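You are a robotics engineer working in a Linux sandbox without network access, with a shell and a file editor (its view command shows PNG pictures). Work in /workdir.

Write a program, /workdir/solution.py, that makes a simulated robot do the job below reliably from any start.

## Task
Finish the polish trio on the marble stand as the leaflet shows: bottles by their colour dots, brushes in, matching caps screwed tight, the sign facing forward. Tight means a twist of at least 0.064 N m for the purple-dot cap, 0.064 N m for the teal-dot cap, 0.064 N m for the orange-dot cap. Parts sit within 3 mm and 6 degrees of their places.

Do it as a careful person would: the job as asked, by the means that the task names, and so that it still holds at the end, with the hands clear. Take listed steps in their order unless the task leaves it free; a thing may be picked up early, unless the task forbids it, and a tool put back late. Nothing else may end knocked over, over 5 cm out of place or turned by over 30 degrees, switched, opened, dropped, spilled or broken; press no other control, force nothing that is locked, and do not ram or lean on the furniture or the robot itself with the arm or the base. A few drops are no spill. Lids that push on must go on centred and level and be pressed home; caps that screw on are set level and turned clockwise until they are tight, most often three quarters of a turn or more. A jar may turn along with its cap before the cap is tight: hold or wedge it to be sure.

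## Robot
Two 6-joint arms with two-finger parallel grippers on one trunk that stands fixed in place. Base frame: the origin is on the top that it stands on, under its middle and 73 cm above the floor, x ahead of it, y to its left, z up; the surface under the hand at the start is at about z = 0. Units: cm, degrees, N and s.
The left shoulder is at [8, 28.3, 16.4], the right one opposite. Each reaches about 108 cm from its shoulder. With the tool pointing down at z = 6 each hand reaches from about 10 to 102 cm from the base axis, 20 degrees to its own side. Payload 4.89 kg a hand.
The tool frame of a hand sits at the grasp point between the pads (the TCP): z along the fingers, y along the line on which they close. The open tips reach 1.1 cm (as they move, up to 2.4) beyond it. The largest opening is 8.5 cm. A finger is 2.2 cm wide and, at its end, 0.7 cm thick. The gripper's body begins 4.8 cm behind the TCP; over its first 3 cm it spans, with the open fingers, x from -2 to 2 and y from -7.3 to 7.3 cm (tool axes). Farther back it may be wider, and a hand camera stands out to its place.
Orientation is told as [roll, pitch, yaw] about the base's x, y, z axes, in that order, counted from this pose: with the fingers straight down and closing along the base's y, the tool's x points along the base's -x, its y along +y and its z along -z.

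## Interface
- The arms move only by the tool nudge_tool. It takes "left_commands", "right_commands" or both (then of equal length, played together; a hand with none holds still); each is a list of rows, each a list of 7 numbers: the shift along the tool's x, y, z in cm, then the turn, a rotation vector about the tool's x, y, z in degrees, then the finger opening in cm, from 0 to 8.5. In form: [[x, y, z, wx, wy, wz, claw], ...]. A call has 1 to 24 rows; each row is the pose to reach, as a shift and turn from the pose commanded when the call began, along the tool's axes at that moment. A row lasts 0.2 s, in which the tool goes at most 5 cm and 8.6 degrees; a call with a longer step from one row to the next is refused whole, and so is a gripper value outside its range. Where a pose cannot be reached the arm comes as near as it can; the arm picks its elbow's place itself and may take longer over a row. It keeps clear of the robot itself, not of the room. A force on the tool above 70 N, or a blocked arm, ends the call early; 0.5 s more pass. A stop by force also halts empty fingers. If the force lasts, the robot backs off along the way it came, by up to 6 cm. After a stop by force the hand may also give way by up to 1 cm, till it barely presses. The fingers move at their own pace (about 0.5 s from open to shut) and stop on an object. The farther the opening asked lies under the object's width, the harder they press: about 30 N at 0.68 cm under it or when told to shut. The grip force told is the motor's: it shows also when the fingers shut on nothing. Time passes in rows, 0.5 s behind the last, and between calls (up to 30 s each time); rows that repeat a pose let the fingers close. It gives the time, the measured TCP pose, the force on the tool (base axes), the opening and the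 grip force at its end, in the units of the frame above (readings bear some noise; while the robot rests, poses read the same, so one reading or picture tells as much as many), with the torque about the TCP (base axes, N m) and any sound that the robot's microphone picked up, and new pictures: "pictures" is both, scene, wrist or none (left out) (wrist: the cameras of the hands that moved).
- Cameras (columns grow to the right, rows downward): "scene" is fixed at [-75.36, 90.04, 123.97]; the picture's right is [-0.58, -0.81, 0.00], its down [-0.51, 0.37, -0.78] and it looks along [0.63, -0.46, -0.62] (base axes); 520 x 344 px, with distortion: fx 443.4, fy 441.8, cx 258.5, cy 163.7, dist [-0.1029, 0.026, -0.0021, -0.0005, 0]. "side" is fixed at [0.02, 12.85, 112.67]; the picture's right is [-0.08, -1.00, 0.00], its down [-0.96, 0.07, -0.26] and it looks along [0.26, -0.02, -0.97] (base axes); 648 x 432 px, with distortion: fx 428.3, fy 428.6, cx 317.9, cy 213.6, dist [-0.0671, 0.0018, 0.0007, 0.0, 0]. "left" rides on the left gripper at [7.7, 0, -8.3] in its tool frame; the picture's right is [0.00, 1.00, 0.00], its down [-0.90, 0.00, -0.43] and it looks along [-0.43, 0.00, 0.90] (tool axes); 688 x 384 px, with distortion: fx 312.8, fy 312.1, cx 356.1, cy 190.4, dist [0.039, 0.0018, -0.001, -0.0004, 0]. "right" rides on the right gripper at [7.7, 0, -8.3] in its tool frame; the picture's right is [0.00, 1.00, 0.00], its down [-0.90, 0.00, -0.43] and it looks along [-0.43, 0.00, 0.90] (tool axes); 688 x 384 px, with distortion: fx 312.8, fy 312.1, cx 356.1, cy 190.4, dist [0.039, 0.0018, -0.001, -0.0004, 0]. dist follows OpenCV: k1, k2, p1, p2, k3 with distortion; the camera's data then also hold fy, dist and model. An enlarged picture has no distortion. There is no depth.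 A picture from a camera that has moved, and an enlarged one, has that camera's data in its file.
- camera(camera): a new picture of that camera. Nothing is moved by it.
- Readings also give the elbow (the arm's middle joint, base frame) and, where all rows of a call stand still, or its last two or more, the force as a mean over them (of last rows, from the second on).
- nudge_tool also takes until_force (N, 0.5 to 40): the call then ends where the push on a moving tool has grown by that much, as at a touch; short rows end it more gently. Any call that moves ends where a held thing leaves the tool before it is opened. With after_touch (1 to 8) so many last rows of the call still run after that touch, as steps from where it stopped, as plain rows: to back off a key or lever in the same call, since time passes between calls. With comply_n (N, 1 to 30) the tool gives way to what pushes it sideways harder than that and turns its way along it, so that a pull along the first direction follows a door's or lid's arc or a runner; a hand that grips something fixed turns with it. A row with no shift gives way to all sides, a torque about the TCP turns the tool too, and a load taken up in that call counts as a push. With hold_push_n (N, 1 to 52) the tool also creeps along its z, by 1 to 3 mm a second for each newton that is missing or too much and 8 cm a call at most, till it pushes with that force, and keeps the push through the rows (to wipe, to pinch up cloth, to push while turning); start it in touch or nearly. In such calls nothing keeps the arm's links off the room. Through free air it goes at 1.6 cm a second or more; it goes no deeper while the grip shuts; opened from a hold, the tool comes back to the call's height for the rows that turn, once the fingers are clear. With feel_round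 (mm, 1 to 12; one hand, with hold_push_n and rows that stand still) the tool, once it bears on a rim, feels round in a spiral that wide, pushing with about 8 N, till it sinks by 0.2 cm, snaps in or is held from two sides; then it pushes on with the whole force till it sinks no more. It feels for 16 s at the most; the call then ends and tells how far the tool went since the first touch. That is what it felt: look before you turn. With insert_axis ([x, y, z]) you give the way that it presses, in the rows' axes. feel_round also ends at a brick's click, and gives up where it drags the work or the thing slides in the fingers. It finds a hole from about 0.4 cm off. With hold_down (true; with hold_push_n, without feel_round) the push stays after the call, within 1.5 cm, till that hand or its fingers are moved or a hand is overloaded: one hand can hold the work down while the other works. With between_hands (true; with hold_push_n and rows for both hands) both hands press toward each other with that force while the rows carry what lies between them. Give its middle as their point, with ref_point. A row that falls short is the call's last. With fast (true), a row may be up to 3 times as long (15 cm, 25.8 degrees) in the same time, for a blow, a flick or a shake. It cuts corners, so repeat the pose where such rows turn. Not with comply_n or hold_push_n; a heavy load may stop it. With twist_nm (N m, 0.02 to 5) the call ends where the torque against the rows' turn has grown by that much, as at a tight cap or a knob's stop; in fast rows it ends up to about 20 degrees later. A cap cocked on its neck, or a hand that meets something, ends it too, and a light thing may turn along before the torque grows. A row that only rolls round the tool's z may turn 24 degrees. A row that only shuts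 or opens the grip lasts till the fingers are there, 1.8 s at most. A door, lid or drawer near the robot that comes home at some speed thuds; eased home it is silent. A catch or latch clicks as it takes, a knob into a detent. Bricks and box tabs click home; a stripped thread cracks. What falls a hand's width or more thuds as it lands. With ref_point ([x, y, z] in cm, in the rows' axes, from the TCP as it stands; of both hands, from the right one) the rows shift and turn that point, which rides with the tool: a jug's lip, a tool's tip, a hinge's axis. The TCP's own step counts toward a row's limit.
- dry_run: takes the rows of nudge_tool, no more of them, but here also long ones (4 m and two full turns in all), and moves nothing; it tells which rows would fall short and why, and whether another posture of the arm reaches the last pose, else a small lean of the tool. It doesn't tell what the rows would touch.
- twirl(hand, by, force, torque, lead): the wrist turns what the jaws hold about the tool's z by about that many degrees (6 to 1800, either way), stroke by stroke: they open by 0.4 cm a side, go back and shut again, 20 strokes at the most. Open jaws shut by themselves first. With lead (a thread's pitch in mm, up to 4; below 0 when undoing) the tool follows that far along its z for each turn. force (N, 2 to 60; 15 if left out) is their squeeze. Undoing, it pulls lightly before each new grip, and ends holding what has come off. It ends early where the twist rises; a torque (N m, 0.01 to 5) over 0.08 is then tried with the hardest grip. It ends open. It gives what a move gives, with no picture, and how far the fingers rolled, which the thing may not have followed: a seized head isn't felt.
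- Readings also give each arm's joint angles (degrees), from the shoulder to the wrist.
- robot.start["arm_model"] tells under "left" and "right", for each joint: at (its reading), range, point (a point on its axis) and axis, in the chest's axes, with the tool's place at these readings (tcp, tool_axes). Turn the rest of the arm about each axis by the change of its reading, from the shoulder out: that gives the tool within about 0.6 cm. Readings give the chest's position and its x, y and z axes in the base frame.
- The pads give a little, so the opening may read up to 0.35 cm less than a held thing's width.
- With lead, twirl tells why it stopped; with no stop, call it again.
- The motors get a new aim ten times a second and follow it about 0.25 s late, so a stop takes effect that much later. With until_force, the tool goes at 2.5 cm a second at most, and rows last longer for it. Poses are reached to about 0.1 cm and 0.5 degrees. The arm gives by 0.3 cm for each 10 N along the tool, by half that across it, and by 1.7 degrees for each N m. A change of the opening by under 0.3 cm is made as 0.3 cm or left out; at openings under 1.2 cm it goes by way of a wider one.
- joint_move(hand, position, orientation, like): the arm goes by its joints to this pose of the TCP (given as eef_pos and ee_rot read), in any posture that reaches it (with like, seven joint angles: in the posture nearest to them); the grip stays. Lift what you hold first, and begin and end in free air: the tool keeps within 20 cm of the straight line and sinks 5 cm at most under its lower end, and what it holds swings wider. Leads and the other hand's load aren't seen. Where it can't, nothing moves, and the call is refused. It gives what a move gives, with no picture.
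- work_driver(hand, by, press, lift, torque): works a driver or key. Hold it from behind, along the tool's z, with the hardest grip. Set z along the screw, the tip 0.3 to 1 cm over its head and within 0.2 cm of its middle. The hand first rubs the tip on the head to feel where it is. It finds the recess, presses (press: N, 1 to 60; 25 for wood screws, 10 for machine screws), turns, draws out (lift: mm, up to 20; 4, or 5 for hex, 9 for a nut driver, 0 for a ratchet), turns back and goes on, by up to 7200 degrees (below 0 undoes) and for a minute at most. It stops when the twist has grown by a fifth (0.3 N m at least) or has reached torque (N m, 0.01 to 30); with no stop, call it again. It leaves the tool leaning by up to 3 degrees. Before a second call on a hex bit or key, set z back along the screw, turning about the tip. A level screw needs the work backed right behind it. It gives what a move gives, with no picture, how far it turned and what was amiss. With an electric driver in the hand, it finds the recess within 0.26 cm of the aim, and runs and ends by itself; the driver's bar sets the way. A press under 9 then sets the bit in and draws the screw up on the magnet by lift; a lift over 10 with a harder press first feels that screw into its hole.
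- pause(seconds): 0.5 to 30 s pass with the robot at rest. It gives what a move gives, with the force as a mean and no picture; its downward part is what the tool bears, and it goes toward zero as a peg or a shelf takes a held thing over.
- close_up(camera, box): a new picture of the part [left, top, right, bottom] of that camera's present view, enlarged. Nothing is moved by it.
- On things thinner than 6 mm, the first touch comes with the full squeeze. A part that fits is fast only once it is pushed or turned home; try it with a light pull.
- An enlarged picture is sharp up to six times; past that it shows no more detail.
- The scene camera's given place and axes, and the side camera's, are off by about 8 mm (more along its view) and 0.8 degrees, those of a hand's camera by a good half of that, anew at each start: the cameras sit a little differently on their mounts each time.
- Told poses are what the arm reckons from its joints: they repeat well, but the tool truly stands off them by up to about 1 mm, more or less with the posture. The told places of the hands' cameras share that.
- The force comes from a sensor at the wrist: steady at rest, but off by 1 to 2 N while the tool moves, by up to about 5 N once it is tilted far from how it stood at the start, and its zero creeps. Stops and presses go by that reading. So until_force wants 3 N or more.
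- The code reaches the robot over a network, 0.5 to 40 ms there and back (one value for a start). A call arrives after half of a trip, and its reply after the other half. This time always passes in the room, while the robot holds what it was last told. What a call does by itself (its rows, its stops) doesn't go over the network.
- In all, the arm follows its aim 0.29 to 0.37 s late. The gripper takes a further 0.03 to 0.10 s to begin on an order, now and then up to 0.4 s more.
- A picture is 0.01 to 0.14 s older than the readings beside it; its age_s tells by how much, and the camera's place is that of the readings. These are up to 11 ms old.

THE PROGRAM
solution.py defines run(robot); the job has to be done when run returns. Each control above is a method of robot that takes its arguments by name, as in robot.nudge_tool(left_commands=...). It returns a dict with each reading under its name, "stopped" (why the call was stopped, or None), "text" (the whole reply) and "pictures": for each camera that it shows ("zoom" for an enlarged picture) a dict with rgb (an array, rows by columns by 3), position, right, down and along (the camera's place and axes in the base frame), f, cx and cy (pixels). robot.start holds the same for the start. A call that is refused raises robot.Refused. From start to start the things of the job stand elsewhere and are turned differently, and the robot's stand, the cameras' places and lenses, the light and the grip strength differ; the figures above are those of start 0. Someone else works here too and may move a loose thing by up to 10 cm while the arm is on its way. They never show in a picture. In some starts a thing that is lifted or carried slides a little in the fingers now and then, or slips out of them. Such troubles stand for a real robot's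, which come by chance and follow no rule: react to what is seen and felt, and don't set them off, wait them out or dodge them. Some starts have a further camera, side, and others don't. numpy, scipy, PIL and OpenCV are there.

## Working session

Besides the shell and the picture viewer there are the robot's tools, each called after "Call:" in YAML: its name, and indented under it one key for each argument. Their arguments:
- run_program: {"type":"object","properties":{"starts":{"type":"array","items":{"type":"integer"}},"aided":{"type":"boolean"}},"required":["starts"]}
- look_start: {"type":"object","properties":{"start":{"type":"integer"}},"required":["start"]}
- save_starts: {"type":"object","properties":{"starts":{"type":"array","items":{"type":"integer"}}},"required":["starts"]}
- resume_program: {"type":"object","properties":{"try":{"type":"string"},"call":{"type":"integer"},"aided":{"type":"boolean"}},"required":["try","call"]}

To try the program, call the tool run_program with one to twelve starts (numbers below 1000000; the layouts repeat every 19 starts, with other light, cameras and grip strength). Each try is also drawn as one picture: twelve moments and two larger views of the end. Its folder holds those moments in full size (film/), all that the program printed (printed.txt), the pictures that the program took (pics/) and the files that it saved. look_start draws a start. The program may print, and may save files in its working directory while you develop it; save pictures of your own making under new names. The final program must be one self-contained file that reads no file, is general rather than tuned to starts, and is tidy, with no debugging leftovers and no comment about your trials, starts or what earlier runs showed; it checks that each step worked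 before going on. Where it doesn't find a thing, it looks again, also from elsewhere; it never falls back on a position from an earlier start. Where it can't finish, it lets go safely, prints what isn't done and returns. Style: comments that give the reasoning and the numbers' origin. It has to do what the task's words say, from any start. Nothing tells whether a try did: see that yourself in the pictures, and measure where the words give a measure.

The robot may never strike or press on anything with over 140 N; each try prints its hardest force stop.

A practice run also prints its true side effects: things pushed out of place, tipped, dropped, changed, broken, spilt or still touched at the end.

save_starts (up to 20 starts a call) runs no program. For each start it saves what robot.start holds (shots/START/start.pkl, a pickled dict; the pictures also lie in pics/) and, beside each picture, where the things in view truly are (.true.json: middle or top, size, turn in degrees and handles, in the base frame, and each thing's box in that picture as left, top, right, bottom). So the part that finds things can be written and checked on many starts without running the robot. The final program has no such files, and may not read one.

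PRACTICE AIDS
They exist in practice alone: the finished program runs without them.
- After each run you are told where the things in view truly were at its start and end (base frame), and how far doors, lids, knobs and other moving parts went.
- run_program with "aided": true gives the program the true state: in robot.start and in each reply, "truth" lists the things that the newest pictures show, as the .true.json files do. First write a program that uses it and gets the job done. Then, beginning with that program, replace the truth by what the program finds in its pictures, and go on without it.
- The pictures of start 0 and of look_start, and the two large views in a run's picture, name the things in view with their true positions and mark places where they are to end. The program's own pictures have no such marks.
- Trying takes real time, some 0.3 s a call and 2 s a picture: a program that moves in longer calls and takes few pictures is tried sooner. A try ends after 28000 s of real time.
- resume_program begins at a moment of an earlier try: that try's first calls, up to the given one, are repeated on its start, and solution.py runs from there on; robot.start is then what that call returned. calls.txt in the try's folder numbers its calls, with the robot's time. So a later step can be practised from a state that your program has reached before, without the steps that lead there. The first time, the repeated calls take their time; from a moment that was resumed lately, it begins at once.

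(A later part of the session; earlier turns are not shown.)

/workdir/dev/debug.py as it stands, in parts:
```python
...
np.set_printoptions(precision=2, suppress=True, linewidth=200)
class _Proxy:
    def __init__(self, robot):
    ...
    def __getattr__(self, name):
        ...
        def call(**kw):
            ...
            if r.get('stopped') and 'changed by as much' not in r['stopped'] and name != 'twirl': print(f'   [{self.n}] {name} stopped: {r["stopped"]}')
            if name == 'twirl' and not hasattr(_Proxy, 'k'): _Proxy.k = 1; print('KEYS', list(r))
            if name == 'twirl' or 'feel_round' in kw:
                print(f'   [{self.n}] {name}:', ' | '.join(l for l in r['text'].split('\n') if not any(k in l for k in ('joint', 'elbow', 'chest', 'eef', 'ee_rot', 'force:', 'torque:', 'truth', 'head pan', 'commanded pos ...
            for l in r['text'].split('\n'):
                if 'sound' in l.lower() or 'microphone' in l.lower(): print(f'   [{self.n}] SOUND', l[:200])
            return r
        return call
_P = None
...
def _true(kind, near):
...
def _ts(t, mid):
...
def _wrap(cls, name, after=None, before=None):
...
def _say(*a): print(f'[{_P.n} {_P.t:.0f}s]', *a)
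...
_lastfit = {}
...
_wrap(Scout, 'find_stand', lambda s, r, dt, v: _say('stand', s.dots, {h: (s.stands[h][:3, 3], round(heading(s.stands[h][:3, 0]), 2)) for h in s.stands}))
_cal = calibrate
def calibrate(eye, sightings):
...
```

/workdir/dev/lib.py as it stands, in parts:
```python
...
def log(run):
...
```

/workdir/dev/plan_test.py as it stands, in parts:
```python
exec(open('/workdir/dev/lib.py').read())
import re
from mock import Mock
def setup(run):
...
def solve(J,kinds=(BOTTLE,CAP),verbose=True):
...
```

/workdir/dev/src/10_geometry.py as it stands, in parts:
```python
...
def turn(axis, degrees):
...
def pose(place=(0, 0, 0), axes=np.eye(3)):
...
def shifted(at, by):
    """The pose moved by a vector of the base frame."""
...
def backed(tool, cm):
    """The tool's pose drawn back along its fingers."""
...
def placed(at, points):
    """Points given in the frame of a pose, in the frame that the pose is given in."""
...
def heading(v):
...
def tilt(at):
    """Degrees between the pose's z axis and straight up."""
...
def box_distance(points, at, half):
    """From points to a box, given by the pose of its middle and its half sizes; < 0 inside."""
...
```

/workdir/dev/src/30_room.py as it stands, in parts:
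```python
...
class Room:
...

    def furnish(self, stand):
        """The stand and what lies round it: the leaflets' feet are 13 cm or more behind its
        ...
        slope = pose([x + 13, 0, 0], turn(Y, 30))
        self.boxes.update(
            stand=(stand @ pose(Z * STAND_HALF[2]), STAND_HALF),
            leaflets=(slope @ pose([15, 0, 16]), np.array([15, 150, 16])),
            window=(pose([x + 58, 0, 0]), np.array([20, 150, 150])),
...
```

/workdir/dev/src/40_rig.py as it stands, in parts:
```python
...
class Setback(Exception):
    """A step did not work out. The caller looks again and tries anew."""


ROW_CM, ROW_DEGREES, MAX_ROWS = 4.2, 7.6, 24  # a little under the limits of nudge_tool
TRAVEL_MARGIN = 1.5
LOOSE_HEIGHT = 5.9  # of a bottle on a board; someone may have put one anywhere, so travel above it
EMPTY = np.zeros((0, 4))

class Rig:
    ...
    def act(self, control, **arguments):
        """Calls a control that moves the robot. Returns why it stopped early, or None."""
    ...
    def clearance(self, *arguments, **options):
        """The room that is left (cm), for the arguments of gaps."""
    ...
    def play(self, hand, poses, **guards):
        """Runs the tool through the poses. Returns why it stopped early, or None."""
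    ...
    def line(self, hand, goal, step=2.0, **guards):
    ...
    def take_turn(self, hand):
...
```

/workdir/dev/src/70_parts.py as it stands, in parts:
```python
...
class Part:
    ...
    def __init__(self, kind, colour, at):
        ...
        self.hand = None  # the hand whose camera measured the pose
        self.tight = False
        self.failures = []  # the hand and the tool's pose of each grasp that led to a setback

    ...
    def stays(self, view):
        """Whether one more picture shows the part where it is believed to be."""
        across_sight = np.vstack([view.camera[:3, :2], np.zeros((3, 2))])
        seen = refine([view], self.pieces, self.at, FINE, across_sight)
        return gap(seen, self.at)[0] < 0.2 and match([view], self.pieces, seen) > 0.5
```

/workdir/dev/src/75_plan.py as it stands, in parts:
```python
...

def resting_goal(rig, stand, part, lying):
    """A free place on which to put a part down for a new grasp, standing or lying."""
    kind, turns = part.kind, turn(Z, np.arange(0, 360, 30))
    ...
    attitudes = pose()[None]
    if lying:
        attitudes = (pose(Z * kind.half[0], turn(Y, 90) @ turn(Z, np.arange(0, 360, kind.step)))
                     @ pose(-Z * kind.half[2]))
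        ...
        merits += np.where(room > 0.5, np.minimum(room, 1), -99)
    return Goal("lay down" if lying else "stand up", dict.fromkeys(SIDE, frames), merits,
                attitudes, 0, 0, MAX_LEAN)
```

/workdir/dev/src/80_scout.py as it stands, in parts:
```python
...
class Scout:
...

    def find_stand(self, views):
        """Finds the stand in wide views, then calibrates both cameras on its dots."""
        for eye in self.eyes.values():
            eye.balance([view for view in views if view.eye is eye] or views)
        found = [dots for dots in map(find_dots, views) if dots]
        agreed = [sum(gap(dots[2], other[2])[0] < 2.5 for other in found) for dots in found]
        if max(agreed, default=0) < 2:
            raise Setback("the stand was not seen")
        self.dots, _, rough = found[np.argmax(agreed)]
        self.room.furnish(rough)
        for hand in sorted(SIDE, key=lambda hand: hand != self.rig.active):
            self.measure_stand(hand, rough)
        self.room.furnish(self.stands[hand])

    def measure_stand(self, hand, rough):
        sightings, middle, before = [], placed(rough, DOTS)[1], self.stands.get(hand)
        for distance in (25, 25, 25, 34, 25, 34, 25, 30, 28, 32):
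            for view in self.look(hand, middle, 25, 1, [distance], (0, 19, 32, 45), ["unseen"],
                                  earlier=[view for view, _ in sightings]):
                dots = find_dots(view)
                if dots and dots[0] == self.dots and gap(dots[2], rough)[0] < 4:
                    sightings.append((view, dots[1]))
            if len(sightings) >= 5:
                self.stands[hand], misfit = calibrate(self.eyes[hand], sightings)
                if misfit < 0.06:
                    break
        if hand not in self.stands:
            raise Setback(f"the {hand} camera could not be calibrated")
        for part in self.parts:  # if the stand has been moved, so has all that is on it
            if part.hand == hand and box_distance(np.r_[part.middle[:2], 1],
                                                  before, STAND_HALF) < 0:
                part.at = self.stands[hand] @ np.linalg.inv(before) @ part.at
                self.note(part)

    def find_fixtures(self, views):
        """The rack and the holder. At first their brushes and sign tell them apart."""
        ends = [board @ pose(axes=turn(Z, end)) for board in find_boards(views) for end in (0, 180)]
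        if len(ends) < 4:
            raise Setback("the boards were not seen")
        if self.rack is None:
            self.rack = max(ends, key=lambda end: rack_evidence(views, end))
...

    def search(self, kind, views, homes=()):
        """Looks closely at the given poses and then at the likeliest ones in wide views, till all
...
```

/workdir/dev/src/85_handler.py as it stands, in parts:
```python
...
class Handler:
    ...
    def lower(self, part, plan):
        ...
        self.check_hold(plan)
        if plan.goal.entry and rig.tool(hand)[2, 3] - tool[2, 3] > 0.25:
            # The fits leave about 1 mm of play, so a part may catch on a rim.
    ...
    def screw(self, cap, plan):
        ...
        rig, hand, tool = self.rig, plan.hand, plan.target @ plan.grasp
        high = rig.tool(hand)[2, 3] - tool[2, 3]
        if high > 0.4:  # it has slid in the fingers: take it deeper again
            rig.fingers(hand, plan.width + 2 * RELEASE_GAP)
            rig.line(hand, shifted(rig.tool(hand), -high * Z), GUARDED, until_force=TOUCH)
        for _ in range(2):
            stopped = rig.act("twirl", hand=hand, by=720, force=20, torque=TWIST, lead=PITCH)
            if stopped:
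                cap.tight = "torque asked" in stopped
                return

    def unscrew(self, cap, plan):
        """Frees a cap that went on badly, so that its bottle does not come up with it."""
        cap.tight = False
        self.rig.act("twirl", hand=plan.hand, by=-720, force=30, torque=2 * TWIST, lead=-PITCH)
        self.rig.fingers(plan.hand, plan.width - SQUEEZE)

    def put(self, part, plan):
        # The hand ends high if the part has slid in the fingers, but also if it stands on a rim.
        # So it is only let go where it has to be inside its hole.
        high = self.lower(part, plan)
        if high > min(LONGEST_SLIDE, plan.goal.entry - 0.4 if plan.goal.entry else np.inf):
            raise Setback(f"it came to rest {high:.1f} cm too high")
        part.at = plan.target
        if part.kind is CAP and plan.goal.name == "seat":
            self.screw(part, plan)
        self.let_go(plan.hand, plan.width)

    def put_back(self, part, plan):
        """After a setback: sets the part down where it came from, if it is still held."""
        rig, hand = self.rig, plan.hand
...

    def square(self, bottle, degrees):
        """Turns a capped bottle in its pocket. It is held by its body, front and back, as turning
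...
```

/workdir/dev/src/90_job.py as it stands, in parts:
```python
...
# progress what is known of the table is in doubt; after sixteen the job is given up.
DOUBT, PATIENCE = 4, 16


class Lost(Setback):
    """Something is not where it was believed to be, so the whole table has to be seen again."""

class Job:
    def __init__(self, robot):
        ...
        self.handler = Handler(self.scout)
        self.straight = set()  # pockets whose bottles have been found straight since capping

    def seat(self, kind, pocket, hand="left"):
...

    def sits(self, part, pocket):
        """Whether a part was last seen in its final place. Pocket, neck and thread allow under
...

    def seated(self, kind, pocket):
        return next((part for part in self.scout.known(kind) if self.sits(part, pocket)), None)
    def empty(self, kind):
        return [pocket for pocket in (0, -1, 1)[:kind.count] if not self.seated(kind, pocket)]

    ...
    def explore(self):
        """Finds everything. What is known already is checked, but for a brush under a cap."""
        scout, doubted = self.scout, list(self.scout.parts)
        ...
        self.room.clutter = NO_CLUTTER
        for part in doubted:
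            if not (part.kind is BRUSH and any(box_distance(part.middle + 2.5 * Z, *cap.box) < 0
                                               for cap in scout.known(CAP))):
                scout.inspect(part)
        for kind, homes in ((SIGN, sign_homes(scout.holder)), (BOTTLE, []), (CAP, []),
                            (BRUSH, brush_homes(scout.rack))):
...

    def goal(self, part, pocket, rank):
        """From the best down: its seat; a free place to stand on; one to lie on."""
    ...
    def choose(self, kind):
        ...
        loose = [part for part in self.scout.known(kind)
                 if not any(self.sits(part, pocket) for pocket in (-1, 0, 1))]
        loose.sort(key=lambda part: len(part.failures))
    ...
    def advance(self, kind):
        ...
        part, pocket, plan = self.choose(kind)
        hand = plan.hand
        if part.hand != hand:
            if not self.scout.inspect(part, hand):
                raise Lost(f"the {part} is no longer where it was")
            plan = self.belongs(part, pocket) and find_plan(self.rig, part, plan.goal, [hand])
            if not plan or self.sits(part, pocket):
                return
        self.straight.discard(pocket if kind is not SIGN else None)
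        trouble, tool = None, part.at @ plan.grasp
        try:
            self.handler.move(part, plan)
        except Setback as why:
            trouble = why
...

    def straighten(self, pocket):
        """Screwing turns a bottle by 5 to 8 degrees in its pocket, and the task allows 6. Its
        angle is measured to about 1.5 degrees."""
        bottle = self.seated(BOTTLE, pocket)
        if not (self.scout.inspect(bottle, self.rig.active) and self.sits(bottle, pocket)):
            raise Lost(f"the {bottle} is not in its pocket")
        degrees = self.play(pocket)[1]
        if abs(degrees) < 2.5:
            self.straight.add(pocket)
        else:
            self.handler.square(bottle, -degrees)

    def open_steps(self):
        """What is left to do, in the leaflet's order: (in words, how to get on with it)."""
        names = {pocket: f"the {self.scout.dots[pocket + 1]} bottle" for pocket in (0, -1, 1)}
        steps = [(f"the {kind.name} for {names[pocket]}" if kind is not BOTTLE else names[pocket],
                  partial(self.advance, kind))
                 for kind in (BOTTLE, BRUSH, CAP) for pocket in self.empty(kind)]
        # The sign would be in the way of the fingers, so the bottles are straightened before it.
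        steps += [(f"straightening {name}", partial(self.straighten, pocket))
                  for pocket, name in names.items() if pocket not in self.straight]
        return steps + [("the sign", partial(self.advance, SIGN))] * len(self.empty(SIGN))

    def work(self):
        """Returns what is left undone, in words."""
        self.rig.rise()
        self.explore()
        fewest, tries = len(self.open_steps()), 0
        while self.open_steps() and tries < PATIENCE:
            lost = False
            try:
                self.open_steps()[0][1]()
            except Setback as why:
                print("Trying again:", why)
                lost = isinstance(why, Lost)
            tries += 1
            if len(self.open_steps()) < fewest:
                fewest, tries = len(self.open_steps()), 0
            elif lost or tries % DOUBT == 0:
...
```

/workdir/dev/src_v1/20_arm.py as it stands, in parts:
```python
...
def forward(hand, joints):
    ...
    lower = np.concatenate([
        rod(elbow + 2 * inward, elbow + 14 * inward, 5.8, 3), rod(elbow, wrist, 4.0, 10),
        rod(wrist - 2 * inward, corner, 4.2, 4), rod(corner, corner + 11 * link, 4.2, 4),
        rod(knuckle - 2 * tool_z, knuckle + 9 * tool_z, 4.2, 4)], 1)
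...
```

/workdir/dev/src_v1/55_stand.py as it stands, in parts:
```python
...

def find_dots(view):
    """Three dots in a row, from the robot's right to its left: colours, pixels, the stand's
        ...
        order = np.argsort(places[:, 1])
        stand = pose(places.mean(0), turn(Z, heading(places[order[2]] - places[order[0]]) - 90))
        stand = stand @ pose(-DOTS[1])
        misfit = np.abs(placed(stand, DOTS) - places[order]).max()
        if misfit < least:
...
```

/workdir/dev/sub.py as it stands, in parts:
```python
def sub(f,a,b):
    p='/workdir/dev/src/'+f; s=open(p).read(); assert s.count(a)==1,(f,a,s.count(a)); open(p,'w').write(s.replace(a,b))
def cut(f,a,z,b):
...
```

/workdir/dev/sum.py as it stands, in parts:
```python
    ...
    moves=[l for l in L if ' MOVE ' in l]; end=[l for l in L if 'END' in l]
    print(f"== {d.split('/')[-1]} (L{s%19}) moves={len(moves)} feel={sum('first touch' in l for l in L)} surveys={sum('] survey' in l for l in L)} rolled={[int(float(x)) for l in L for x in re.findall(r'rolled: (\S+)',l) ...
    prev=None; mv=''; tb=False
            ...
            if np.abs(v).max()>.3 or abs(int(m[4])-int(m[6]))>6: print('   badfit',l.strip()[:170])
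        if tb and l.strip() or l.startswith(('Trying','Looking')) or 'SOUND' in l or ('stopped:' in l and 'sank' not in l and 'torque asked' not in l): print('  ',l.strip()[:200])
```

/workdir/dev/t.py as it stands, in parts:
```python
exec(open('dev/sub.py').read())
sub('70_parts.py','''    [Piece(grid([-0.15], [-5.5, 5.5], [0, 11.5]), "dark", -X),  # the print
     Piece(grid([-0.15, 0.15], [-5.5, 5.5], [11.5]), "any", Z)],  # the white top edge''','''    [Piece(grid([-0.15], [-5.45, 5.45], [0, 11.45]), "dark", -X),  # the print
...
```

View /workdir/runs/022_start25/pics/046_side.png

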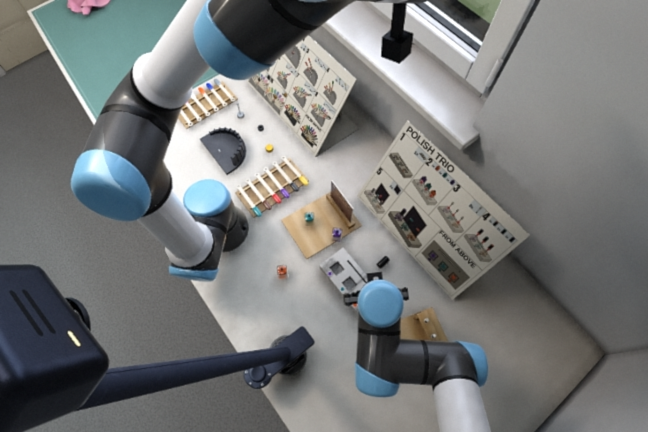

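View /workdir/runs/022_start25/pics/045_scene.png

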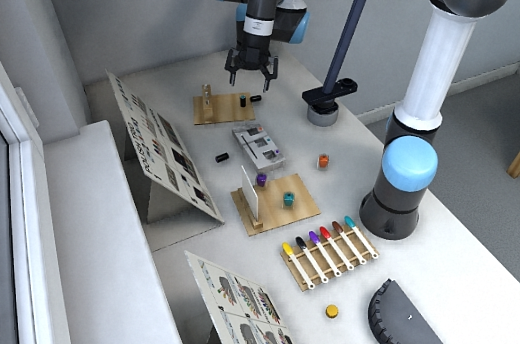

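```bash
cd /workdir; cat > /tmp/e1.py <<'EOF'
import sys; sys.path.insert(0,'/workdir/dev')
from sub import *
# elbow
sub('20_arm.py','''        rod(elbow + 2 * inward, elbow + 14 * inward, 5.8, 3), rod(elbow, wrist, 4.0, 10),
        rod(wrist - 2 * inward''','''        rod(elbow + 14 * inward, elbow + 7 * inward, 5.8, 2), rod(elbow, elbow, 8.0, 1),
        rod(elbow, wrist, 4.0, 10),
        rod(wrist - 2 * inward''')
# stays
sub('70_parts.py','''        """Whether one more picture shows the part where it is believed to be."""''',
'''        """Whether one more picture shows the part where it is believed to be. It is taken from
        where the hand happens to be, the sign edge on, so less of a match is asked."""''')
sub('70_parts.py','''        return gap(seen, self.at)[0] < 0.2 and match([view], self.pieces, seen) > 0.5
''','''        return (gap(seen, self.at)[0] < 0.25
                and match([view], self.pieces, seen) > 0.7 * self.kind.least_match)
''')
sub('70_parts.py','''        self.tight = False
''','''        self.tight = self.squared = False  # of a cap, and of its bottle since it was capped
''')
# stand
sub('55_stand.py','''def find_dots(view):''','''def stand_under(places):
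    """The stand's pose for the places of its dots, from the robot's right to its left."""
    return pose(places.mean(0), turn(Z, heading(places[2] - places[0]) - 90)) @ pose(-DOTS[1])


def find_dots(view):''')
sub('55_stand.py','''        stand = pose(places.mean(0), turn(Z, heading(places[order[2]] - places[order[0]]) - 90))
        stand = stand @ pose(-DOTS[1])
''','''        stand = stand_under(places[order])
''')
sub('30_room.py','''        self.boxes.update(
            stand=(stand @ pose(Z * STAND_HALF[2]), STAND_HALF),
''','''        self.put_stand(stand)
        self.boxes.update(
''')
sub('30_room.py','''    def furnish(self, stand):''','''    def put_stand(self, stand):
        self.boxes["stand"] = (stand @ pose(Z * STAND_HALF[2]), STAND_HALF)

    def furnish(self, stand):''')
cut('80_scout.py','''    def find_stand(self, views):''','''    def find_fixtures''','''    def find_stand(self, views):
        """Finds the stand in wide views. The first time, both cameras are calibrated on it."""
        for eye in self.eyes.values():
            eye.balance([view for view in views if view.eye is eye] or views)
        found = [dots for dots in map(find_dots, views) if dots]
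        agreed = [sum(gap(dots[2], other[2])[0] < 2.5 for other in found) for dots in found]
        if max(agreed, default=0) < 2:
            raise Setback("the stand was not seen")
        self.dots, _, rough = found[np.argmax(agreed)]
        if self.stands:
            self.shift_stand(self.stands["left"], rough)
            self.follow_stand(self.rig.active)
        else:
            self.room.furnish(rough)
            hands = sorted(SIDE, key=lambda hand: hand != self.rig.active)
            self.stands = {hand: self.measure_stand(hand, rough) for hand in hands}
            self.room.furnish(self.stands["left"])

    def sightings(self, hand, stand, distances, slants):
        """Yields views of the dots and their pixels, each from another side."""
        views = []
        for distance in distances:
            for view in self.look(hand, placed(stand, DOTS)[1], 25, 1, [distance], slants,
                                  ["unseen"], earlier=views):
                views.append(view)
                dots = find_dots(view)
                if dots and dots[0] == self.dots and gap(dots[2], stand)[0] < 4:
                    yield view, dots[1]

    def measure_stand(self, hand, rough):
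        """Calibrates a hand's camera. Returns the stand's pose as that arm reckons it."""
        seen, stand = [], None
        for sighting in self.sightings(hand, rough, (25, 25, 25, 34, 25, 34, 25, 30, 28, 32),
                                       (0, 19, 32, 45)):
            seen.append(sighting)
            if len(seen) >= 5:
                stand, misfit = calibrate(self.eyes[hand], seen)
                if misfit < 0.06:
                    break
        if stand is None:
            raise Setback(f"the {hand} camera could not be calibrated")
        return stand

    def follow_stand(self, hand):
        """The stand is loose, and putting a part in may drag it by a millimetre or two. A move
        under the 0.6 mm that calibration leaves is taken for noise."""
        before = self.stands[hand]
        for view, pixels in self.sightings(hand, before, (25, 25, 28, 30), (0, 10)):
            places = view.on_level(pixels, before[2, 3] + DOTS[0, 2])
            if np.linalg.norm(places - placed(before, DOTS), axis=1).max() > 0.06:
                self.shift_stand(before, stand_under(places))
            return
        raise Lost("the stand's dots were not seen")

    def shift_stand(self, before, now):
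        """What is on the stand has moved with it."""
        move = shifted(now, Z * (before - now)[2, 3]) @ np.linalg.inv(before)
        for part in self.parts:
            if box_distance(np.r_[part.middle[:2], 1], before, STAND_HALF) < 0:
                part.at = move @ part.at
                self.note(part)
        self.stands = {hand: move @ stand for hand, stand in self.stands.items()}
        self.room.put_stand(self.stands["left"])

''')
sub('80_scout.py','''    def search(self, kind, views, homes=()):''','''    def capped(self, part):
        """Whether a bottle or a brush is under a cap, which holds it in place and hides it."""
        return part.kind in (BOTTLE, BRUSH) and any(
            cap.at[2, 3] > CAP_TIGHT_Z - 1 and np.linalg.norm((cap.at - part.at)[:2, 3]) < 0.6
            for cap in self.known(CAP))

    def measure_turn(self, bottle):
        """Measures a bottle that can only have turned in its pocket."""
        hand = self.rig.active
        views = self.look(hand, bottle.middle, 15, 3, skip=[bottle])
        at = best_fit(views, bottle.pieces, bottle.at @ pose(axes=turn(Z, [0, -6, 6])),
                      LEVEL_MOTION)
        if len(views) < 2 or gap(at, bottle.at)[0] > 0.35:
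            raise Setback(f"the {bottle} could not be measured")
        bottle.at, bottle.hand = at, hand
        self.note(bottle)

    def search(self, kind, views, homes=()):''')
sub('40_rig.py','''    """A step did not work out. The caller looks again and tries anew."""

''','''    """A step did not work out. The caller looks again and tries anew."""


class Lost(Setback):
    """Something is not where it was believed to be, so the whole table has to be seen again."""

''')
cut('90_job.py','''class Lost(Setback):''','''class Job:''','')
# handler
cut('85_handler.py','''        if plan.goal.entry and rig.tool(hand)[2, 3] - tool[2, 3] > 0.25:''','''    def unscrew''','''        high = rig.tool(hand)[2, 3] - tool[2, 3]
        if plan.goal.entry and high > 0.25:
            # The fits leave about 1 mm of play, so a part may catch on a rim and is then felt in.
            # One that is further in has slid in the fingers or rubs; feeling round with it would
            # drag the stand.
            if high > plan.goal.entry - 0.55 or part.kind is CAP:
                rig.play(hand, np.stack([rig.tool(hand)] * 3), hold_push_n=9, feel_round=3,
                         insert_axis=(-Z @ tool[:3, :3]).tolist())
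            else:
                rig.line(hand, shifted(tool, -0.5 * Z), CREEP, until_force=1.5 * TOUCH)
        return rig.tool(hand)[2, 3] - tool[2, 3]

    def screw(self, cap, plan):
        """Turns a cap that has been set on till the twist rises. That takes about 540 degrees;
        a cap that stops in the first half turn is cocked."""
        rig, hand, tool = self.rig, plan.hand, plan.target @ plan.grasp
        high = rig.tool(hand)[2, 3] - tool[2, 3]
        if high > 0.4:  # it has slid in the fingers: take it deeper again
            rig.fingers(hand, plan.width + 2 * RELEASE_GAP)
            rig.line(hand, shifted(rig.tool(hand), -high * Z), GUARDED, until_force=TOUCH)
        rolled, cap.squared = 0, False
        for _ in range(2):
            stopped = rig.act("twirl", hand=hand, by=720, force=20, torque=TWIST, lead=PITCH)
            rolled += rig.state["fingers rolled"]
            if stopped:
                cap.tight = "torque asked" in stopped and rolled > 180
                return

''')
cut('85_handler.py','''    def square(self, bottle, degrees):''',None,'''    def adjust(self, part, tools, margin, degrees=0):
        """Takes a seated part with the freest of some tool poses, coming in with that margin (cm)
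        on either side, turns it about the upright, and lets go."""
        rig, hand, width = self.rig, part.hand, part.kind.grips[0].width
        tool = tools[rig.clearance(hand, inverse(hand, backed(tools, APPROACH)), OPEN).argmax()]
        rig.take_turn(hand)
        rig.fingers(hand, width + 2 * margin)
        rig.travel(hand, backed(tool, APPROACH))
        self.clasp(hand, tool, width, width + 2 * margin)
        rig.line(hand, pose(tool[:3, 3], turn(Z, degrees) @ tool[:3, :3]))
        self.let_go(hand, width)

    def square(self, bottle, degrees):
        """Turns a capped bottle in its pocket. It is held by its body, front and back, as turning
        it back by the cap could loosen that."""
        tools = bottle.at @ pose(Z * (2.4 + tip_reach(BOTTLE.grips[0].width)), across(90, [0]))
        self.adjust(bottle, tools[np.abs(tools[:, 0, 1]) > 0.7], 0.8, degrees)

    def raise_sign(self, sign, seat):
        """Jaws that shut over the middle of the slot stand a leaning sign upright."""
        grip = SIGN.grips[0]
        self.adjust(sign, seat @ pose(Z * (9.0 + tip_reach(grip.width)), grip.axes), 1.3)


''')
# job
sub('90_job.py','''        self.straight = set()  # pockets whose bottles have been found straight since capping
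''','')
cut('90_job.py','''    def sits(self, part, pocket):''','''    def seated''','''    def offset(self, part, pocket):
        """From where a part's middle belongs to where it was last seen, in the stand's axes."""
        seat = self.seat(part.kind, pocket, part.hand)
        sunk = CAP.seat[2] - CAP_TIGHT_Z if part.kind is CAP else 0
        return (part.middle - seat[:3, 3]) @ seat[:3, :3] - Z * (part.kind.half[2] - sunk)

    def sits(self, part, pocket):
        """Whether a part was last seen in its place. Pocket, neck and thread allow under 1 mm of
        play, and a part that is not home is off by several. The sign may lean in its slot."""
        if not (part.hand and self.belongs(part, pocket) and part.tight == (part.kind is CAP)):
            return False
        off = self.offset(part, pocket)
        if part.kind is SIGN:
            return (np.all(np.abs(off) < [0.8, 0.3, 0.3])
                    and gap(part.at, self.seat(SIGN, pocket))[1] < 8)
        return np.hypot(*off[:2]) < 0.45 and -0.6 < off[2] < 0.3 and tilt(part.at) < 6

''')
sub('90_job.py','''        """Finds everything. What is known already is checked, but for a brush under a cap."""''',
'''        """Finds everything. What is known already is checked, unless it is under a cap."""''')
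cut('90_job.py','''        for part in doubted:
''','''        for kind, homes in''','''        for part in sorted(doubted, key=lambda part: part.kind is not CAP):
            if not scout.capped(part):
                scout.inspect(part)
''')
cut('90_job.py','''        hand = plan.hand
        if part.hand != hand:''','''        trouble, tool = None''','''        hand = plan.hand
        if part.hand != hand and not self.scout.inspect(part, hand):
            raise Lost(f"the {part} is no longer where it was")
        if not self.belongs(part, pocket) or self.sits(part, pocket):
            return
        rank = RANKS.index(plan.goal.name)
        if rank == 0:
            self.scout.follow_stand(hand)
        plan = find_plan(self.rig, part, self.goal(part, pocket, rank), [hand])
        if not plan:
            return
''')
cut('90_job.py','''    def straighten(self, pocket):''','''    def work(self):''','''    def straighten(self, pocket):
        """Screwing turns a bottle by 5 to 8 degrees in its pocket, and the task allows 6. Its
        angle is measured to about 1.5 degrees."""
        bottle, cap = self.seated(BOTTLE, pocket), self.seated(CAP, pocket)
        self.scout.measure_turn(bottle)
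        degrees = self.play(pocket)[1]
        cap.squared = abs(degrees) < 2.5
        if not cap.squared:
            self.handler.square(bottle, -degrees)

    def raise_sign(self):
        """The slot lets the sign lean by 5 degrees, which puts its middle 5 mm off. It can stand
        on its edge, though."""
        sign = self.seated(SIGN, 0)
        self.scout.follow_stand(sign.hand)
        self.handler.raise_sign(sign, self.seat(SIGN, 0, sign.hand))
        if not self.scout.inspect(sign, sign.hand):
            raise Lost("the sign is gone")

    def open_steps(self):
        """What is left to do, in the leaflet's order: (in words, how to get on with it)."""
        names = {pocket: f"the {self.scout.dots[pocket + 1]} bottle" for pocket in POCKETS}
        steps = [(f"the {kind.name} for {names[pocket]}" if kind is not BOTTLE else names[pocket],
                  partial(self.advance, kind))
                 for kind in (BOTTLE, BRUSH, CAP) for pocket in self.empty(kind)]
        # The sign would be in the way of the fingers, so the bottles are straightened before it.
        for pocket in POCKETS:
            cap = self.seated(CAP, pocket)
            if not (cap and cap.squared):
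                steps.append((f"straightening {names[pocket]}", partial(self.straighten, pocket)))
        sign = self.seated(SIGN, 0)
        if not sign:
            steps.append(("the sign", partial(self.advance, SIGN)))
        if not sign or abs(self.offset(sign, 0)[0]) > 0.2:  # two thirds of the task's 3 mm
            steps.append(("standing the sign upright", self.raise_sign))
        return steps

''')
sub('90_job.py','''        return [pocket for pocket in (0, -1, 1)[:kind.count] if not self.seated(kind, pocket)]''',
'''        return [pocket for pocket in POCKETS[:kind.count] if not self.seated(kind, pocket)]''')
sub('90_job.py','''for pocket in (-1, 0, 1))]''','''for pocket in POCKETS)]''')
sub('90_job.py','''DOUBT, PATIENCE = 4, 16
''','''DOUBT, PATIENCE = 4, 16
POCKETS = (0, -1, 1)
RANKS = ("seat", "stand up", "lay down")  # where a part may go, from the best down
''')
EOF
python3 /tmp/e1.py; sed -n 1,20p dev/src/90_job.py; grep -h "rolled" runs/017_start22/printed.txt | head -3; grep -h KEYS runs/017_start22/printed.txt; cat dev/mock.py
```

```text
# ---------------------------------------------------------------------------------------------
# The job. Pockets are numbered -1, 0, 1 from the robot's right to its left.
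# ---------------------------------------------------------------------------------------------
# A part needs three moves at the most: turned, stood up, put in. After four tries without
# progress what is known of the table is in doubt; after sixteen the job is given up.
DOUBT, PATIENCE = 4, 16
POCKETS = (0, -1, 1)
RANKS = ("seat", "stand up", "lay down")  # where a part may go, from the best down


class Job:
    def __init__(self, robot):
        self.room = Room()
        self.rig = Rig(robot, self.room)
        self.scout = Scout(self.rig)
        self.handler = Handler(self.scout)

    def seat(self, kind, pocket, hand="left"):
        return self.scout.stands[hand] @ pose(kind.seat + Y * DOT_PITCH * pocket)

KEYS ['stopped', 'text', 'time_s', 'left_eef_pos', 'left_ee_rot', 'left_force', 'left_mean force', 'left_wrist_torque', 'left_width', 'left_grasp_force', 'left_joint angles', 'left_elbow', 'right_eef_pos', 'right_ee_rot', 'right_force', 'right_mean force', 'right_wrist_torque', 'right_width', 'right_grasp_force', 'right_joint angles', 'right_elbow', 'chest position', 'chest axes', 'fingers rolled', 'strokes', 'truth', 'pictures']
   [410] twirl: fingers rolled: 537.0 | strokes: 6 | stopped: the twist at the wrist rose to the torque asked for
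   [469] twirl: fingers rolled: 509.0 | strokes: 5 | stopped: the twist at the wrist rose to the torque asked for
KEYS ['stopped', 'text', 'time_s', 'left_eef_pos', 'left_ee_rot', 'left_force', 'left_mean force', 'left_wrist_torque', 'left_width', 'left_grasp_force', 'left_joint angles', 'left_elbow', 'right_eef_pos', 'right_ee_rot', 'right_force', 'right_mean force', 'right_wrist_torque', 'right_width', 'right_grasp_force', 'right_joint angles', 'right_elbow', 'chest position', 'chest axes', 'fingers rolled', 'strokes', 'truth', 'pictures']
import pickle
class Mock:
    class Refused(Exception): pass
    def __init__(s,start):
        s.start=pickle.load(open(f'shots/{start}/start.pkl','rb')); s.state=dict(s.start); s.rows=0
    def nudge_tool(s,**k):
        for h in SIDE:
            rows=k.get(h+'_commands')
            if not rows: continue
            rows=np.array(rows); d=np.diff(np.vstack([np.zeros(7),rows]),axis=0); s.rows+=len(rows)
            if np.linalg.norm(d[:,:3],axis=1).max()>5 : raise s.Refused('cm')
            Rr=Rotation.from_rotvec(np.vstack([np.zeros(3),rows[:,3:6]]),degrees=True)
            if np.degrees((Rr[:-1].inv()*Rr[1:]).magnitude()).max()>8.6: raise s.Refused('deg')
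            T=pose(s.state[h+'_eef_pos'],Rotation.from_euler('xyz',s.state[h+'_ee_rot'],degrees=True).as_matrix()@TOOL_DOWN)@pose(rows[-1,:3],Rr[-1].as_matrix())
            s.state=dict(s.state); s.state[h+'_eef_pos']=T[:3,3].tolist(); s.state[h+'_ee_rot']=Rotation.from_matrix(T[:3,:3]@TOOL_DOWN).as_euler('xyz',degrees=True).tolist()
            s.state[h+'_joint angles']=np.insert(inverse(h,T)[0],2,0).tolist(); s.state[h+'_width']=rows[-1,6]
        return s.state
```

```bash
cd /workdir; cat > /tmp/e2.py <<'EOF'
import sys; sys.path.insert(0,'/workdir/dev')
from sub import *
cut('80_scout.py','''    def sightings(self''','''    def measure_stand''','''    def sightings(self, hand, stand, size, distances, slants):
        """Yields views of the dots, size cm wide, with the dots' pixels."""
        views = []
        for distance in distances:
            for view in self.look(hand, placed(stand, DOTS)[1], size, 1, [distance], slants,
                                  ["unseen"], earlier=views):
                views.append(view)
                dots = find_dots(view)
                if dots and dots[0] == self.dots and gap(dots[2], stand)[0] < size / 4:
                    yield view, dots[1]

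''')
sub('80_scout.py','''self.sightings(hand, rough, (25, 25, 25, 34''','''self.sightings(hand, rough, 25, (25, 25, 25, 34''')
cut('80_scout.py','''    def follow_stand(self, hand):''','''    def shift_stand''','''    def follow_stand(self, hand):
        """The stand is loose, and putting a part in may drag it by a millimetre or two. It is
        looked at from straight above, where the bottles hide no dot. A move under the 0.6 mm that
        calibration leaves is taken for noise."""
        before = self.stands[hand]
        for view, pixels in self.sightings(hand, before, 50, (25, 29, 33), [0]):
            places = view.on_level(pixels, before[2, 3] + DOTS[0, 2])
            moved = np.linalg.norm(places - placed(before, DOTS), axis=1).max()
            if moved > 0.06:
                self.shift_stand(before, stand_under(places))
            if moved > 1:
                raise Lost("the stand has been moved")
            return

''')
cut('90_job.py','''    def goal(self, part, pocket, rank):''','''    def straighten(self, pocket):''','''    def plan(self, part, pocket, aim, hands):
        """How to bring a part to its seat, or to a free place to stand or lie on; else None."""
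        kind = part.kind
        if aim == "seat":
            off = self.play(pocket)[0] if kind in (BRUSH, CAP) else 0
            turns = pose(axes=turn(Z, np.arange(0, 360, kind.step)))
            frames = {hand: shifted(self.seat(kind, pocket, hand), off) @ turns for hand in SIDE}
            goal = Goal(aim, frames, np.zeros(len(turns)), pose()[None], kind.entry, kind.bare,
                        kind.seat_lean)
        elif kind in (BOTTLE, CAP) or kind is BRUSH and aim == "lay down" and not part.slotted:
            goal = resting_goal(self.rig, self.scout.stands["left"], part, aim)
        else:
            return None
        return find_plan(self.rig, part, goal, hands)

    def choose(self, kind):
        """The next move for a kind of part: a part, its pocket and a plan. Whatever can go
        straight to its seat goes first, which also makes room for the others."""
        loose = [part for part in self.scout.known(kind)
                 if not any(self.sits(part, pocket) for pocket in POCKETS)]
        loose.sort(key=lambda part: len(part.failures))
        for aim, part in itertools.product(("seat", "stand up", "lay down"), loose):
            for pocket in [pocket for pocket in self.empty(kind) if self.belongs(part, pocket)]:
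                seat = self.seat(kind, pocket)[:3, 3] + Z * kind.half[2]
                blocked = any(box_distance(seat, *other.box) < 1.5
                              for other in loose if other is not part)
                if aim == "seat" and (blocked or kind is CAP and part.colour is None):
                    continue
                plan = self.plan(part, pocket, aim, SIDE)
                if plan:
                    return part, pocket, plan
                if aim != "seat":  # the same for every pocket
                    break
        raise Lost(f"no {kind.name} is in reach")

    def advance(self, kind):
        """Makes one move, with a close look before it by the same arm and another after it."""
        part, pocket, plan = self.choose(kind)
        hand, aim = plan.hand, plan.goal.name
        if part.hand != hand and not self.scout.inspect(part, hand):
            raise Lost(f"the {part} is no longer where it was")
        if not self.belongs(part, pocket) or self.sits(part, pocket):
            return
        if aim == "seat":
            self.scout.follow_stand(hand)
        plan = self.plan(part, pocket, aim, [hand])
        if not plan:
            return
        trouble, tool = None, part.at @ plan.grasp
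        try:
            self.handler.move(part, plan)
        except Setback as why:
            trouble = why
        if not self.scout.inspect(part, hand):
            raise Lost(f"the {part} is gone: {trouble or 'it is not where it was put'}")
        if aim == "seat" and not self.sits(part, pocket):
            trouble = trouble or "it does not sit in its place"
        if trouble:
            part.failures.append((hand, tool))
            raise Setback(f"the {part}: {trouble}")

''')
sub('90_job.py','''RANKS = ("seat", "stand up", "lay down")  # where a part may go, from the best down
''','')
sub('75_plan.py','''def resting_goal(rig, stand, part, lying):
    """A free place on which to put a part down for a new grasp, standing or lying."""''','''def resting_goal(rig, stand, part, aim):
    """A free place on which to stand a part up or lay it down, for a new grasp."""''')
sub('75_plan.py','''    if lying:
''','''    if aim == "lay down":
''')
sub('75_plan.py','''    return Goal("lay down" if lying else "stand up", dict.fromkeys(SIDE, frames), merits,
                attitudes, 0, 0, MAX_LEAN)''','''    return Goal(aim, dict.fromkeys(SIDE, frames), merits, attitudes, 0, 0, MAX_LEAN)''')
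EOF
python3 /tmp/e2.py
python3 - <<'EOF'
p='/workdir/dev/debug.py'; s=open(p).read()
s=s.replace('''class _Proxy:''','''import builtins as _bi
def print(*a):
    with open('log.txt', 'a') as f: _bi.print(*a, file=f)
    if str(a[0]).startswith(('Not done', 'The polish', 'Traceback')): _bi.print(*a)
class _Proxy:''',1)
s=s.replace("""            if name == 'twirl' and not hasattr(_Proxy, 'k'): _Proxy.k = 1; print('KEYS', list(r))
""","")
s=s.replace("""                if 'sound' in l.lower() or 'microphone' in l.lower(): print(f'   [{self.n}] SOUND', l[:200])""","""                if 'sound' in l.lower() or 'microphone' in l.lower(): print(f'   [{self.n}] SOUND', l[:200])
                if 'leant' in l or 'out of reach' in l or 'left the' in l: print(f'   [{self.n}] NOTE', l[:200])""")
s=s.replace("""_cal = calibrate""","""def _fs_before(s, h): _lastfit['stand'] = s.stands[h]; _lastfit['n'] = _P.n
def _fs_after(s, r, dt, h):
    t = [t for t in _P.last_truth if 'marble' in t['name']]
    _say(f'   follow {h} calls={_P.n - _lastfit["n"]} moved={(s.stands[h] - _lastfit["stand"])[:2, 3]} yaw {heading(s.stands[h][:3, 0]):.2f}', t and f"TRUE d={np.array(t[0]['centre'][:2]) - s.stands[h][:2, 3]} yaw {t[0]['yaw']}")
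_wrap(Scout, 'follow_stand', _fs_after, _fs_before)
_wrap(Scout, 'measure_turn', lambda s, r, dt, b: _say(f'   turn {b} yaw={heading(b.at[:3,0]):.1f}', _ts(_true(b.kind, b.middle), b.middle)))
_wrap(Handler, 'adjust', None, lambda s, p, t, m, d=0: _say(f'ADJUST {p} by {d:.1f}'))
_cal = calibrate""",1)
open(p,'w').write(s)
for f in ('show.sh','sum.py'):
    p='/workdir/dev/'+f; s=open(p).read().replace('printed.txt','log.txt'); open(p,'w').write(s)
p='/workdir/dev/sum.py'; s=open(p).read().replace("'SOUND' in l or","'SOUND' in l or 'NOTE' in l or").replace("surveys=","adjust={[l.split('ADJUST ')[1].replace(' bottle by','') for l in L if 'ADJUST' in l]} surveys="); open(p,'w').write(s)
p='/workdir/dev/plan_test.py'; s=open(p).read().replace("from mock import Mock","exec(open('/workdir/dev/mock.py').read())"); open(p,'w').write(s)
EOF
dev/build.sh study
(python3 dev/plan_test.py 017_start22 017_start23 017_start25 017_start26 017_start27 017_start28 > /tmp/p1.txt 2>&1 &  python3 dev/plan_test.py 017_start31 017_start32 017_start34 017_start35 017_start36 017_start37 > /tmp/p2.txt 2>&1; wait); cat /tmp/p1.txt /tmp/p2.txt
```

```text
1992 ../solution.py
017_start22 botp:seatl 0/0 o1.2 1s | bott:seatl 0/0 o2.0 1s | boto:seatl 0/0 o2.0 1s | capp:seatl 0/0 o2.0 1s | capt:stanl 31/60 o2.0 3s | capt:seatl 0/0 o2.0 1s | capo:stanr 31/60 o2.0 2s | capo:seatr 0/0 o2.0 1s
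017_start23 botp:seatl 0/0 o2.0 1s | bott:seatl 0/0 o2.0 1s | boto:seatl 23/22 o2.0 side0.5 1s | capp:stanl 30/60 o2.0 side0.5 4s | capp:seatl 0/0 o2.0 1s | capt:stanl 60/30 o2.0 4s | capt:seatl 0/0 o2.0 1s | capo:lay l 0/0 o2.0 4s | capo:stanl 60/30 o2.0 3s | capo:seatl 0/0 o2.0 1s
017_start25 botp:seatl 0/0 o2.0 1s | bott:seatl 0/0 o2.0 1s | boto:seatl 0/0 o2.0 1s | capt:seatl 0/0 o2.0 1s | capp:stanl 41/60 o2.0 11s | capp:seatl 0/0 o2.0 1s | capo:lay l 0/0 o2.0 side0.5 8s | capo:stanl 37/52 o2.0 5s | capo:seatl 0/0 o2.0 1s
017_start26 botp:seatl 0/0 o2.0 1s | bott:seatl 0/0 o2.0 1s | boto:seatl 0/0 o2.0 1s | capt:stanl 38/52 o2.0 9s | capt:seatl 0/0 o2.0 1s | capp:lay l 15/0 o2.0 side0.5 10s | capp:stanr 30/60 o2.0 3s | capp:seatr 0/0 o2.0 1s | capo:lay l 0/0 o2.0 6s | capo:stanl 60/30 o2.0 4s | capo:seatl 0/0 o2.0 1s
017_start27 botp:seatl 0/0 o2.0 1s | boto:seatr 11/22 o2.0 1s | bott:lay r 2/0 o2.0 2s | bott:stanr 37/52 o2.0 1s | bott:seatr 0/0 o2.0 1s | capo:stanr 38/52 o2.0 7s | capo:seatr 0/0 o2.0 1s | capp:lay l 15/0 o2.0 8s | capp:stanl 45/45 o2.0 3s | capp:seatl 0/0 o2.0 1s | capt:lay l 1/0 o2.0 5s | capt:stanl 45/45 o2.0 3s | capt:seatl 0/0 o2.0 2s
017_start28 botp:seatl 0/0 o2.0 1s | boto:seatl 0/0 o2.0 1s | bott:lay l 1/0 o0.7 2s | bott:stanl 45/45 o2.0 2s | bott:seatl 0/0 o2.0 1s | capt:stanl 34/60 o0.7 3s | capt:seatl 0/0 o2.0 1s | capo:lay l 8/8 o2.0 7s | capo:stanl 30/60 o2.0 3s | capo:seatl 0/0 o2.0 1s | capp:lay l 1/0 o2.0 5s | capp:stanl 45/45 o2.0 3s | capp:seatl 0/0 o2.0 1s
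017_start31 botp:seatl 42/22 o2.0 1s | bott:seatl 0/0 o2.0 1s | boto:seatl 0/0 o2.0 1s | capp:seatl 0/0 o2.0 1s | capt:stanl 53/38 o2.0 3s | capt:seatl 0/0 o2.0 1s | capo:stanl 38/52 o2.0 3s | capo:seatl 0/0 o2.0 1s
017_start32 botp:seatl 0/0 o2.0 1s | bott:stanl 30/60 o2.0 1s | bott:seatl 0/0 o2.0 1s | boto:lay l 1/0 o2.0 side0.5 2s | boto:seatr 60/30 o2.0 0s | capp:stanl 45/45 o2.0 side1.0 5s | capp:seatl 0/0 o2.0 1s | capt:stanl 38/52 o2.0 3s | capt:seatl 0/0 o2.0 1s | capo:stanl 31/60 o0.7 3s | capo:seatl 0/0 o2.0 1s
017_start34 botp:seatl 0/0 o2.0 1s | bott:seatl 0/0 o2.0 1s | boto:seatl 0/0 o2.0 1s | capt:stanl 46/45 o2.0 4s | capt:seatl 0/0 o2.0 1s | capp:stanl 46/45 o2.0 5s | capp:seatl 0/0 o2.0 1s | capo:lay l 1/0 o2.0 6s | capo:stanl 45/45 o2.0 4s | capo:seatl 0/0 o2.0 1s
017_start35 botp:seatl 17/0 o2.0 1s | bott:seatl 0/0 o2.0 1s | boto:seatl 23/23 o2.0 2s | capp:seatl 0/0 o2.0 1s | capt:lay l 0/0 o2.0 9s | capt:stanl 52/38 o2.0 3s | capt:seatl 0/0 o2.0 1s | capo:lay l 1/0 o2.0 5s | capo:stanl 37/52 o2.0 3s | capo:seatl 0/0 o2.0 1s
Traceback (most recent call last):
  File "/workdir/dev/plan_test.py", line 32, in <module>
    print(run,' | '.join(solve(setup(run))),flush=True)
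                         ~~~~~^^^^^^^^^^^^
  File "/workdir/dev/plan_test.py", line 22, in solve
    try: part,pocket,plan=J.choose(kind)
                          ~~~~~~~~^^^^^^
  File "/workdir/dev/src/90_job.py", line 105, in choose
    plan = self.plan(part, pocket, aim, SIDE)
  File "/workdir/dev/src/90_job.py", line 81, in plan
    off = self.play(pocket)[0] if kind in (BRUSH, CAP) else 0
          ~~~~~~~~~^^^^^^^^
  File "/workdir/dev/src/90_job.py", line 49, in play
    seat = self.seat(BOTTLE, pocket, bottle.hand)
                                     ^^^^^^^^^^^
AttributeError: 'NoneType' object has no attribute 'hand'
```

```bash
cd /workdir
cat > /tmp/t.py <<'EOF'
import sys; sys.argv=['x']
exec(open('/workdir/dev/plan_test.py').read())
J=setup('017_start36')
for p in J.scout.parts: print(p,p.middle,tilt(p.at).round(),heading(p.at[:3,2]).round())
print(J.scout.stands['left'][:3,3])
print(solve(J,(BOTTLE,)))
print(solve(setup('017_start37')))
EOF
python3 /tmp/t.py; grep -n "MOVE\|Trying" runs/017_start36/printed.txt | cut -c1-170 | head -20
```

```text
sign [34.69  9.34  6.35] 0.0 0.0
brush [ 26.64 -39.33   4.34] 0.0 0.0
brush [ 28.64 -35.64   4.34] 0.0 0.0
brush [ 30.65 -31.94   4.34] 0.0 0.0
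purple bottle [28.5   4.72  3.27] 0.0 0.0
teal bottle [27.35 14.67  3.22] 0.0 0.0
orange bottle [12.38  3.59  1.46] 90.0 161.0
purple cap [ 30.19 -21.6    1.02] 91.0 -58.0
teal cap [ 10.44 -24.02   1.01] 90.0 62.0
orange cap [ 13.65 -32.89   1.62] 90.0 -170.0
[25.96 -9.98  0.01]
['botp:seatl 0/0 o2.0 1s', 'bott:seatl 0/0 o2.0 1s', 'boto:lay l 1/0 o2.0 2s', 'boto:lay l 0/0 o2.0 3s', 'boto:lay l 0/0 o2.0 3s', 'boto:lay l 0/0 o2.0 3s', 'boto:lay l 0/0 o2.0 3s', 'boto:lay l 0/0 o2.0 3s', 'boto:lay l 0/0 o2.0 3s', 'boto:lay l 0/0 o2.0 3s', '!!loop']
['botp:seatl 0/0 o2.0 1s', 'bott:seatl 0/0 o2.0 1s', 'boto:seatl 0/0 o2.0 1s', 'capt:stanl 46/45 o2.0 3s', 'capt:seatl 0/0 o2.0 1s', 'capo:stanl 38/53 o2.0 5s', 'capo:seatl 0/0 o2.0 1s', 'capp:lay l 0/0 o2.0 side0.5 8s', 'capp:stanl 45/45 o2.0 4s', 'capp:seatl 0/0 o2.0 1s']
24:[113 205s] MOVE purple bottle -> seat left score=4.41 lean 0/0 open 4.9 grasp [-0.   -0.2   4.33] target [24.96 -4.38  1.41]
33:[139 256s] MOVE teal bottle -> seat left score=4.40 lean 0/0 open 4.9 grasp [-0.2   0.    4.33] target [24.96 -9.98  1.41]
42:[164 303s] MOVE orange bottle -> lay down left score=5.42 lean 1/0 open 4.9 grasp [-1.63  0.    2.1 ] target [ 16.65 -16.     1.45]
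52:[201 376s] MOVE orange bottle -> stand up right score=3.55 lean 37/53 open 4.9 grasp [-1.41  0.    3.18] target [14. -4.  0.]
61:[229 428s] MOVE orange bottle -> seat right score=4.45 lean 0/0 open 4.9 grasp [ 0.2  -0.    4.33] target [ 24.94 -15.59   1.51]
71:[262 492s] MOVE brush -> seat right score=4.66 lean 0/0 open 2.9 grasp [0.   0.   7.27] target [24.96 -9.96  2.51]
81:[294 563s] MOVE brush -> seat right score=4.68 lean 0/0 open 2.9 grasp [0.   0.   7.27] target [ 24.88 -15.51   2.51]
91:[328 634s] MOVE brush -> seat right score=4.71 lean 0/0 open 2.9 grasp [0.   0.   7.27] target [24.9  -4.33  2.51]
101:[360 696s] MOVE purple cap -> stand up right score=3.38 lean 31/60 open 4.0 grasp [-1.82  0.    2.67] target [14. -4.  0.] side [-0.35 -0.35  0.  ]
110:[388 753s] MOVE purple cap -> seat right score=4.78 lean 0/0 open 4.0 grasp [0.   0.   3.69] target [24.9  -4.33  6.11]
124:[423 875s] MOVE teal cap -> stand up left score=3.15 lean 37/52 open 4.0 grasp [-1.81  0.    3.24] target [14. -4.  0.]
133:[452 940s] MOVE teal cap -> seat left score=4.74 lean 0/0 open 4.0 grasp [0.   0.   3.69] target [24.98 -9.95  6.01]
143:[481 1027s] MOVE cap -> lay down left score=5.28 lean 15/15 open 4.0 grasp [-2.06  0.    1.3 ] target [14.92 -2.42  0.98]
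148:Trying again: the cap: the fingers shut to 1.24 cm, not 1.96 cm
150:[501 1061s] MOVE cap -> lay down left score=5.33 lean 14/15 open 4.0 grasp [-2.06  0.    1.3 ] target [14.92 -2.42  0.98]
155:Trying again: the cap: the fingers shut to 1.24 cm, not 1.96 cm
157:[521 1092s] MOVE cap -> lay down left score=5.42 lean 14/15 open 4.0 grasp [-2.06  0.    1.3 ] target [14.92 -2.42  0.98]
162:Trying again: the cap: the fingers shut to 1.24 cm, not 1.96 cm
164:[541 1124s] MOVE cap -> lay down left score=5.43 lean 17/8 open 4.0 grasp [-2.15 -0.57  2.36] target [14.   -8.17  0.98]
169:Trying again: the cap: the fingers shut to 1.24 cm, not 1.96 cm
```

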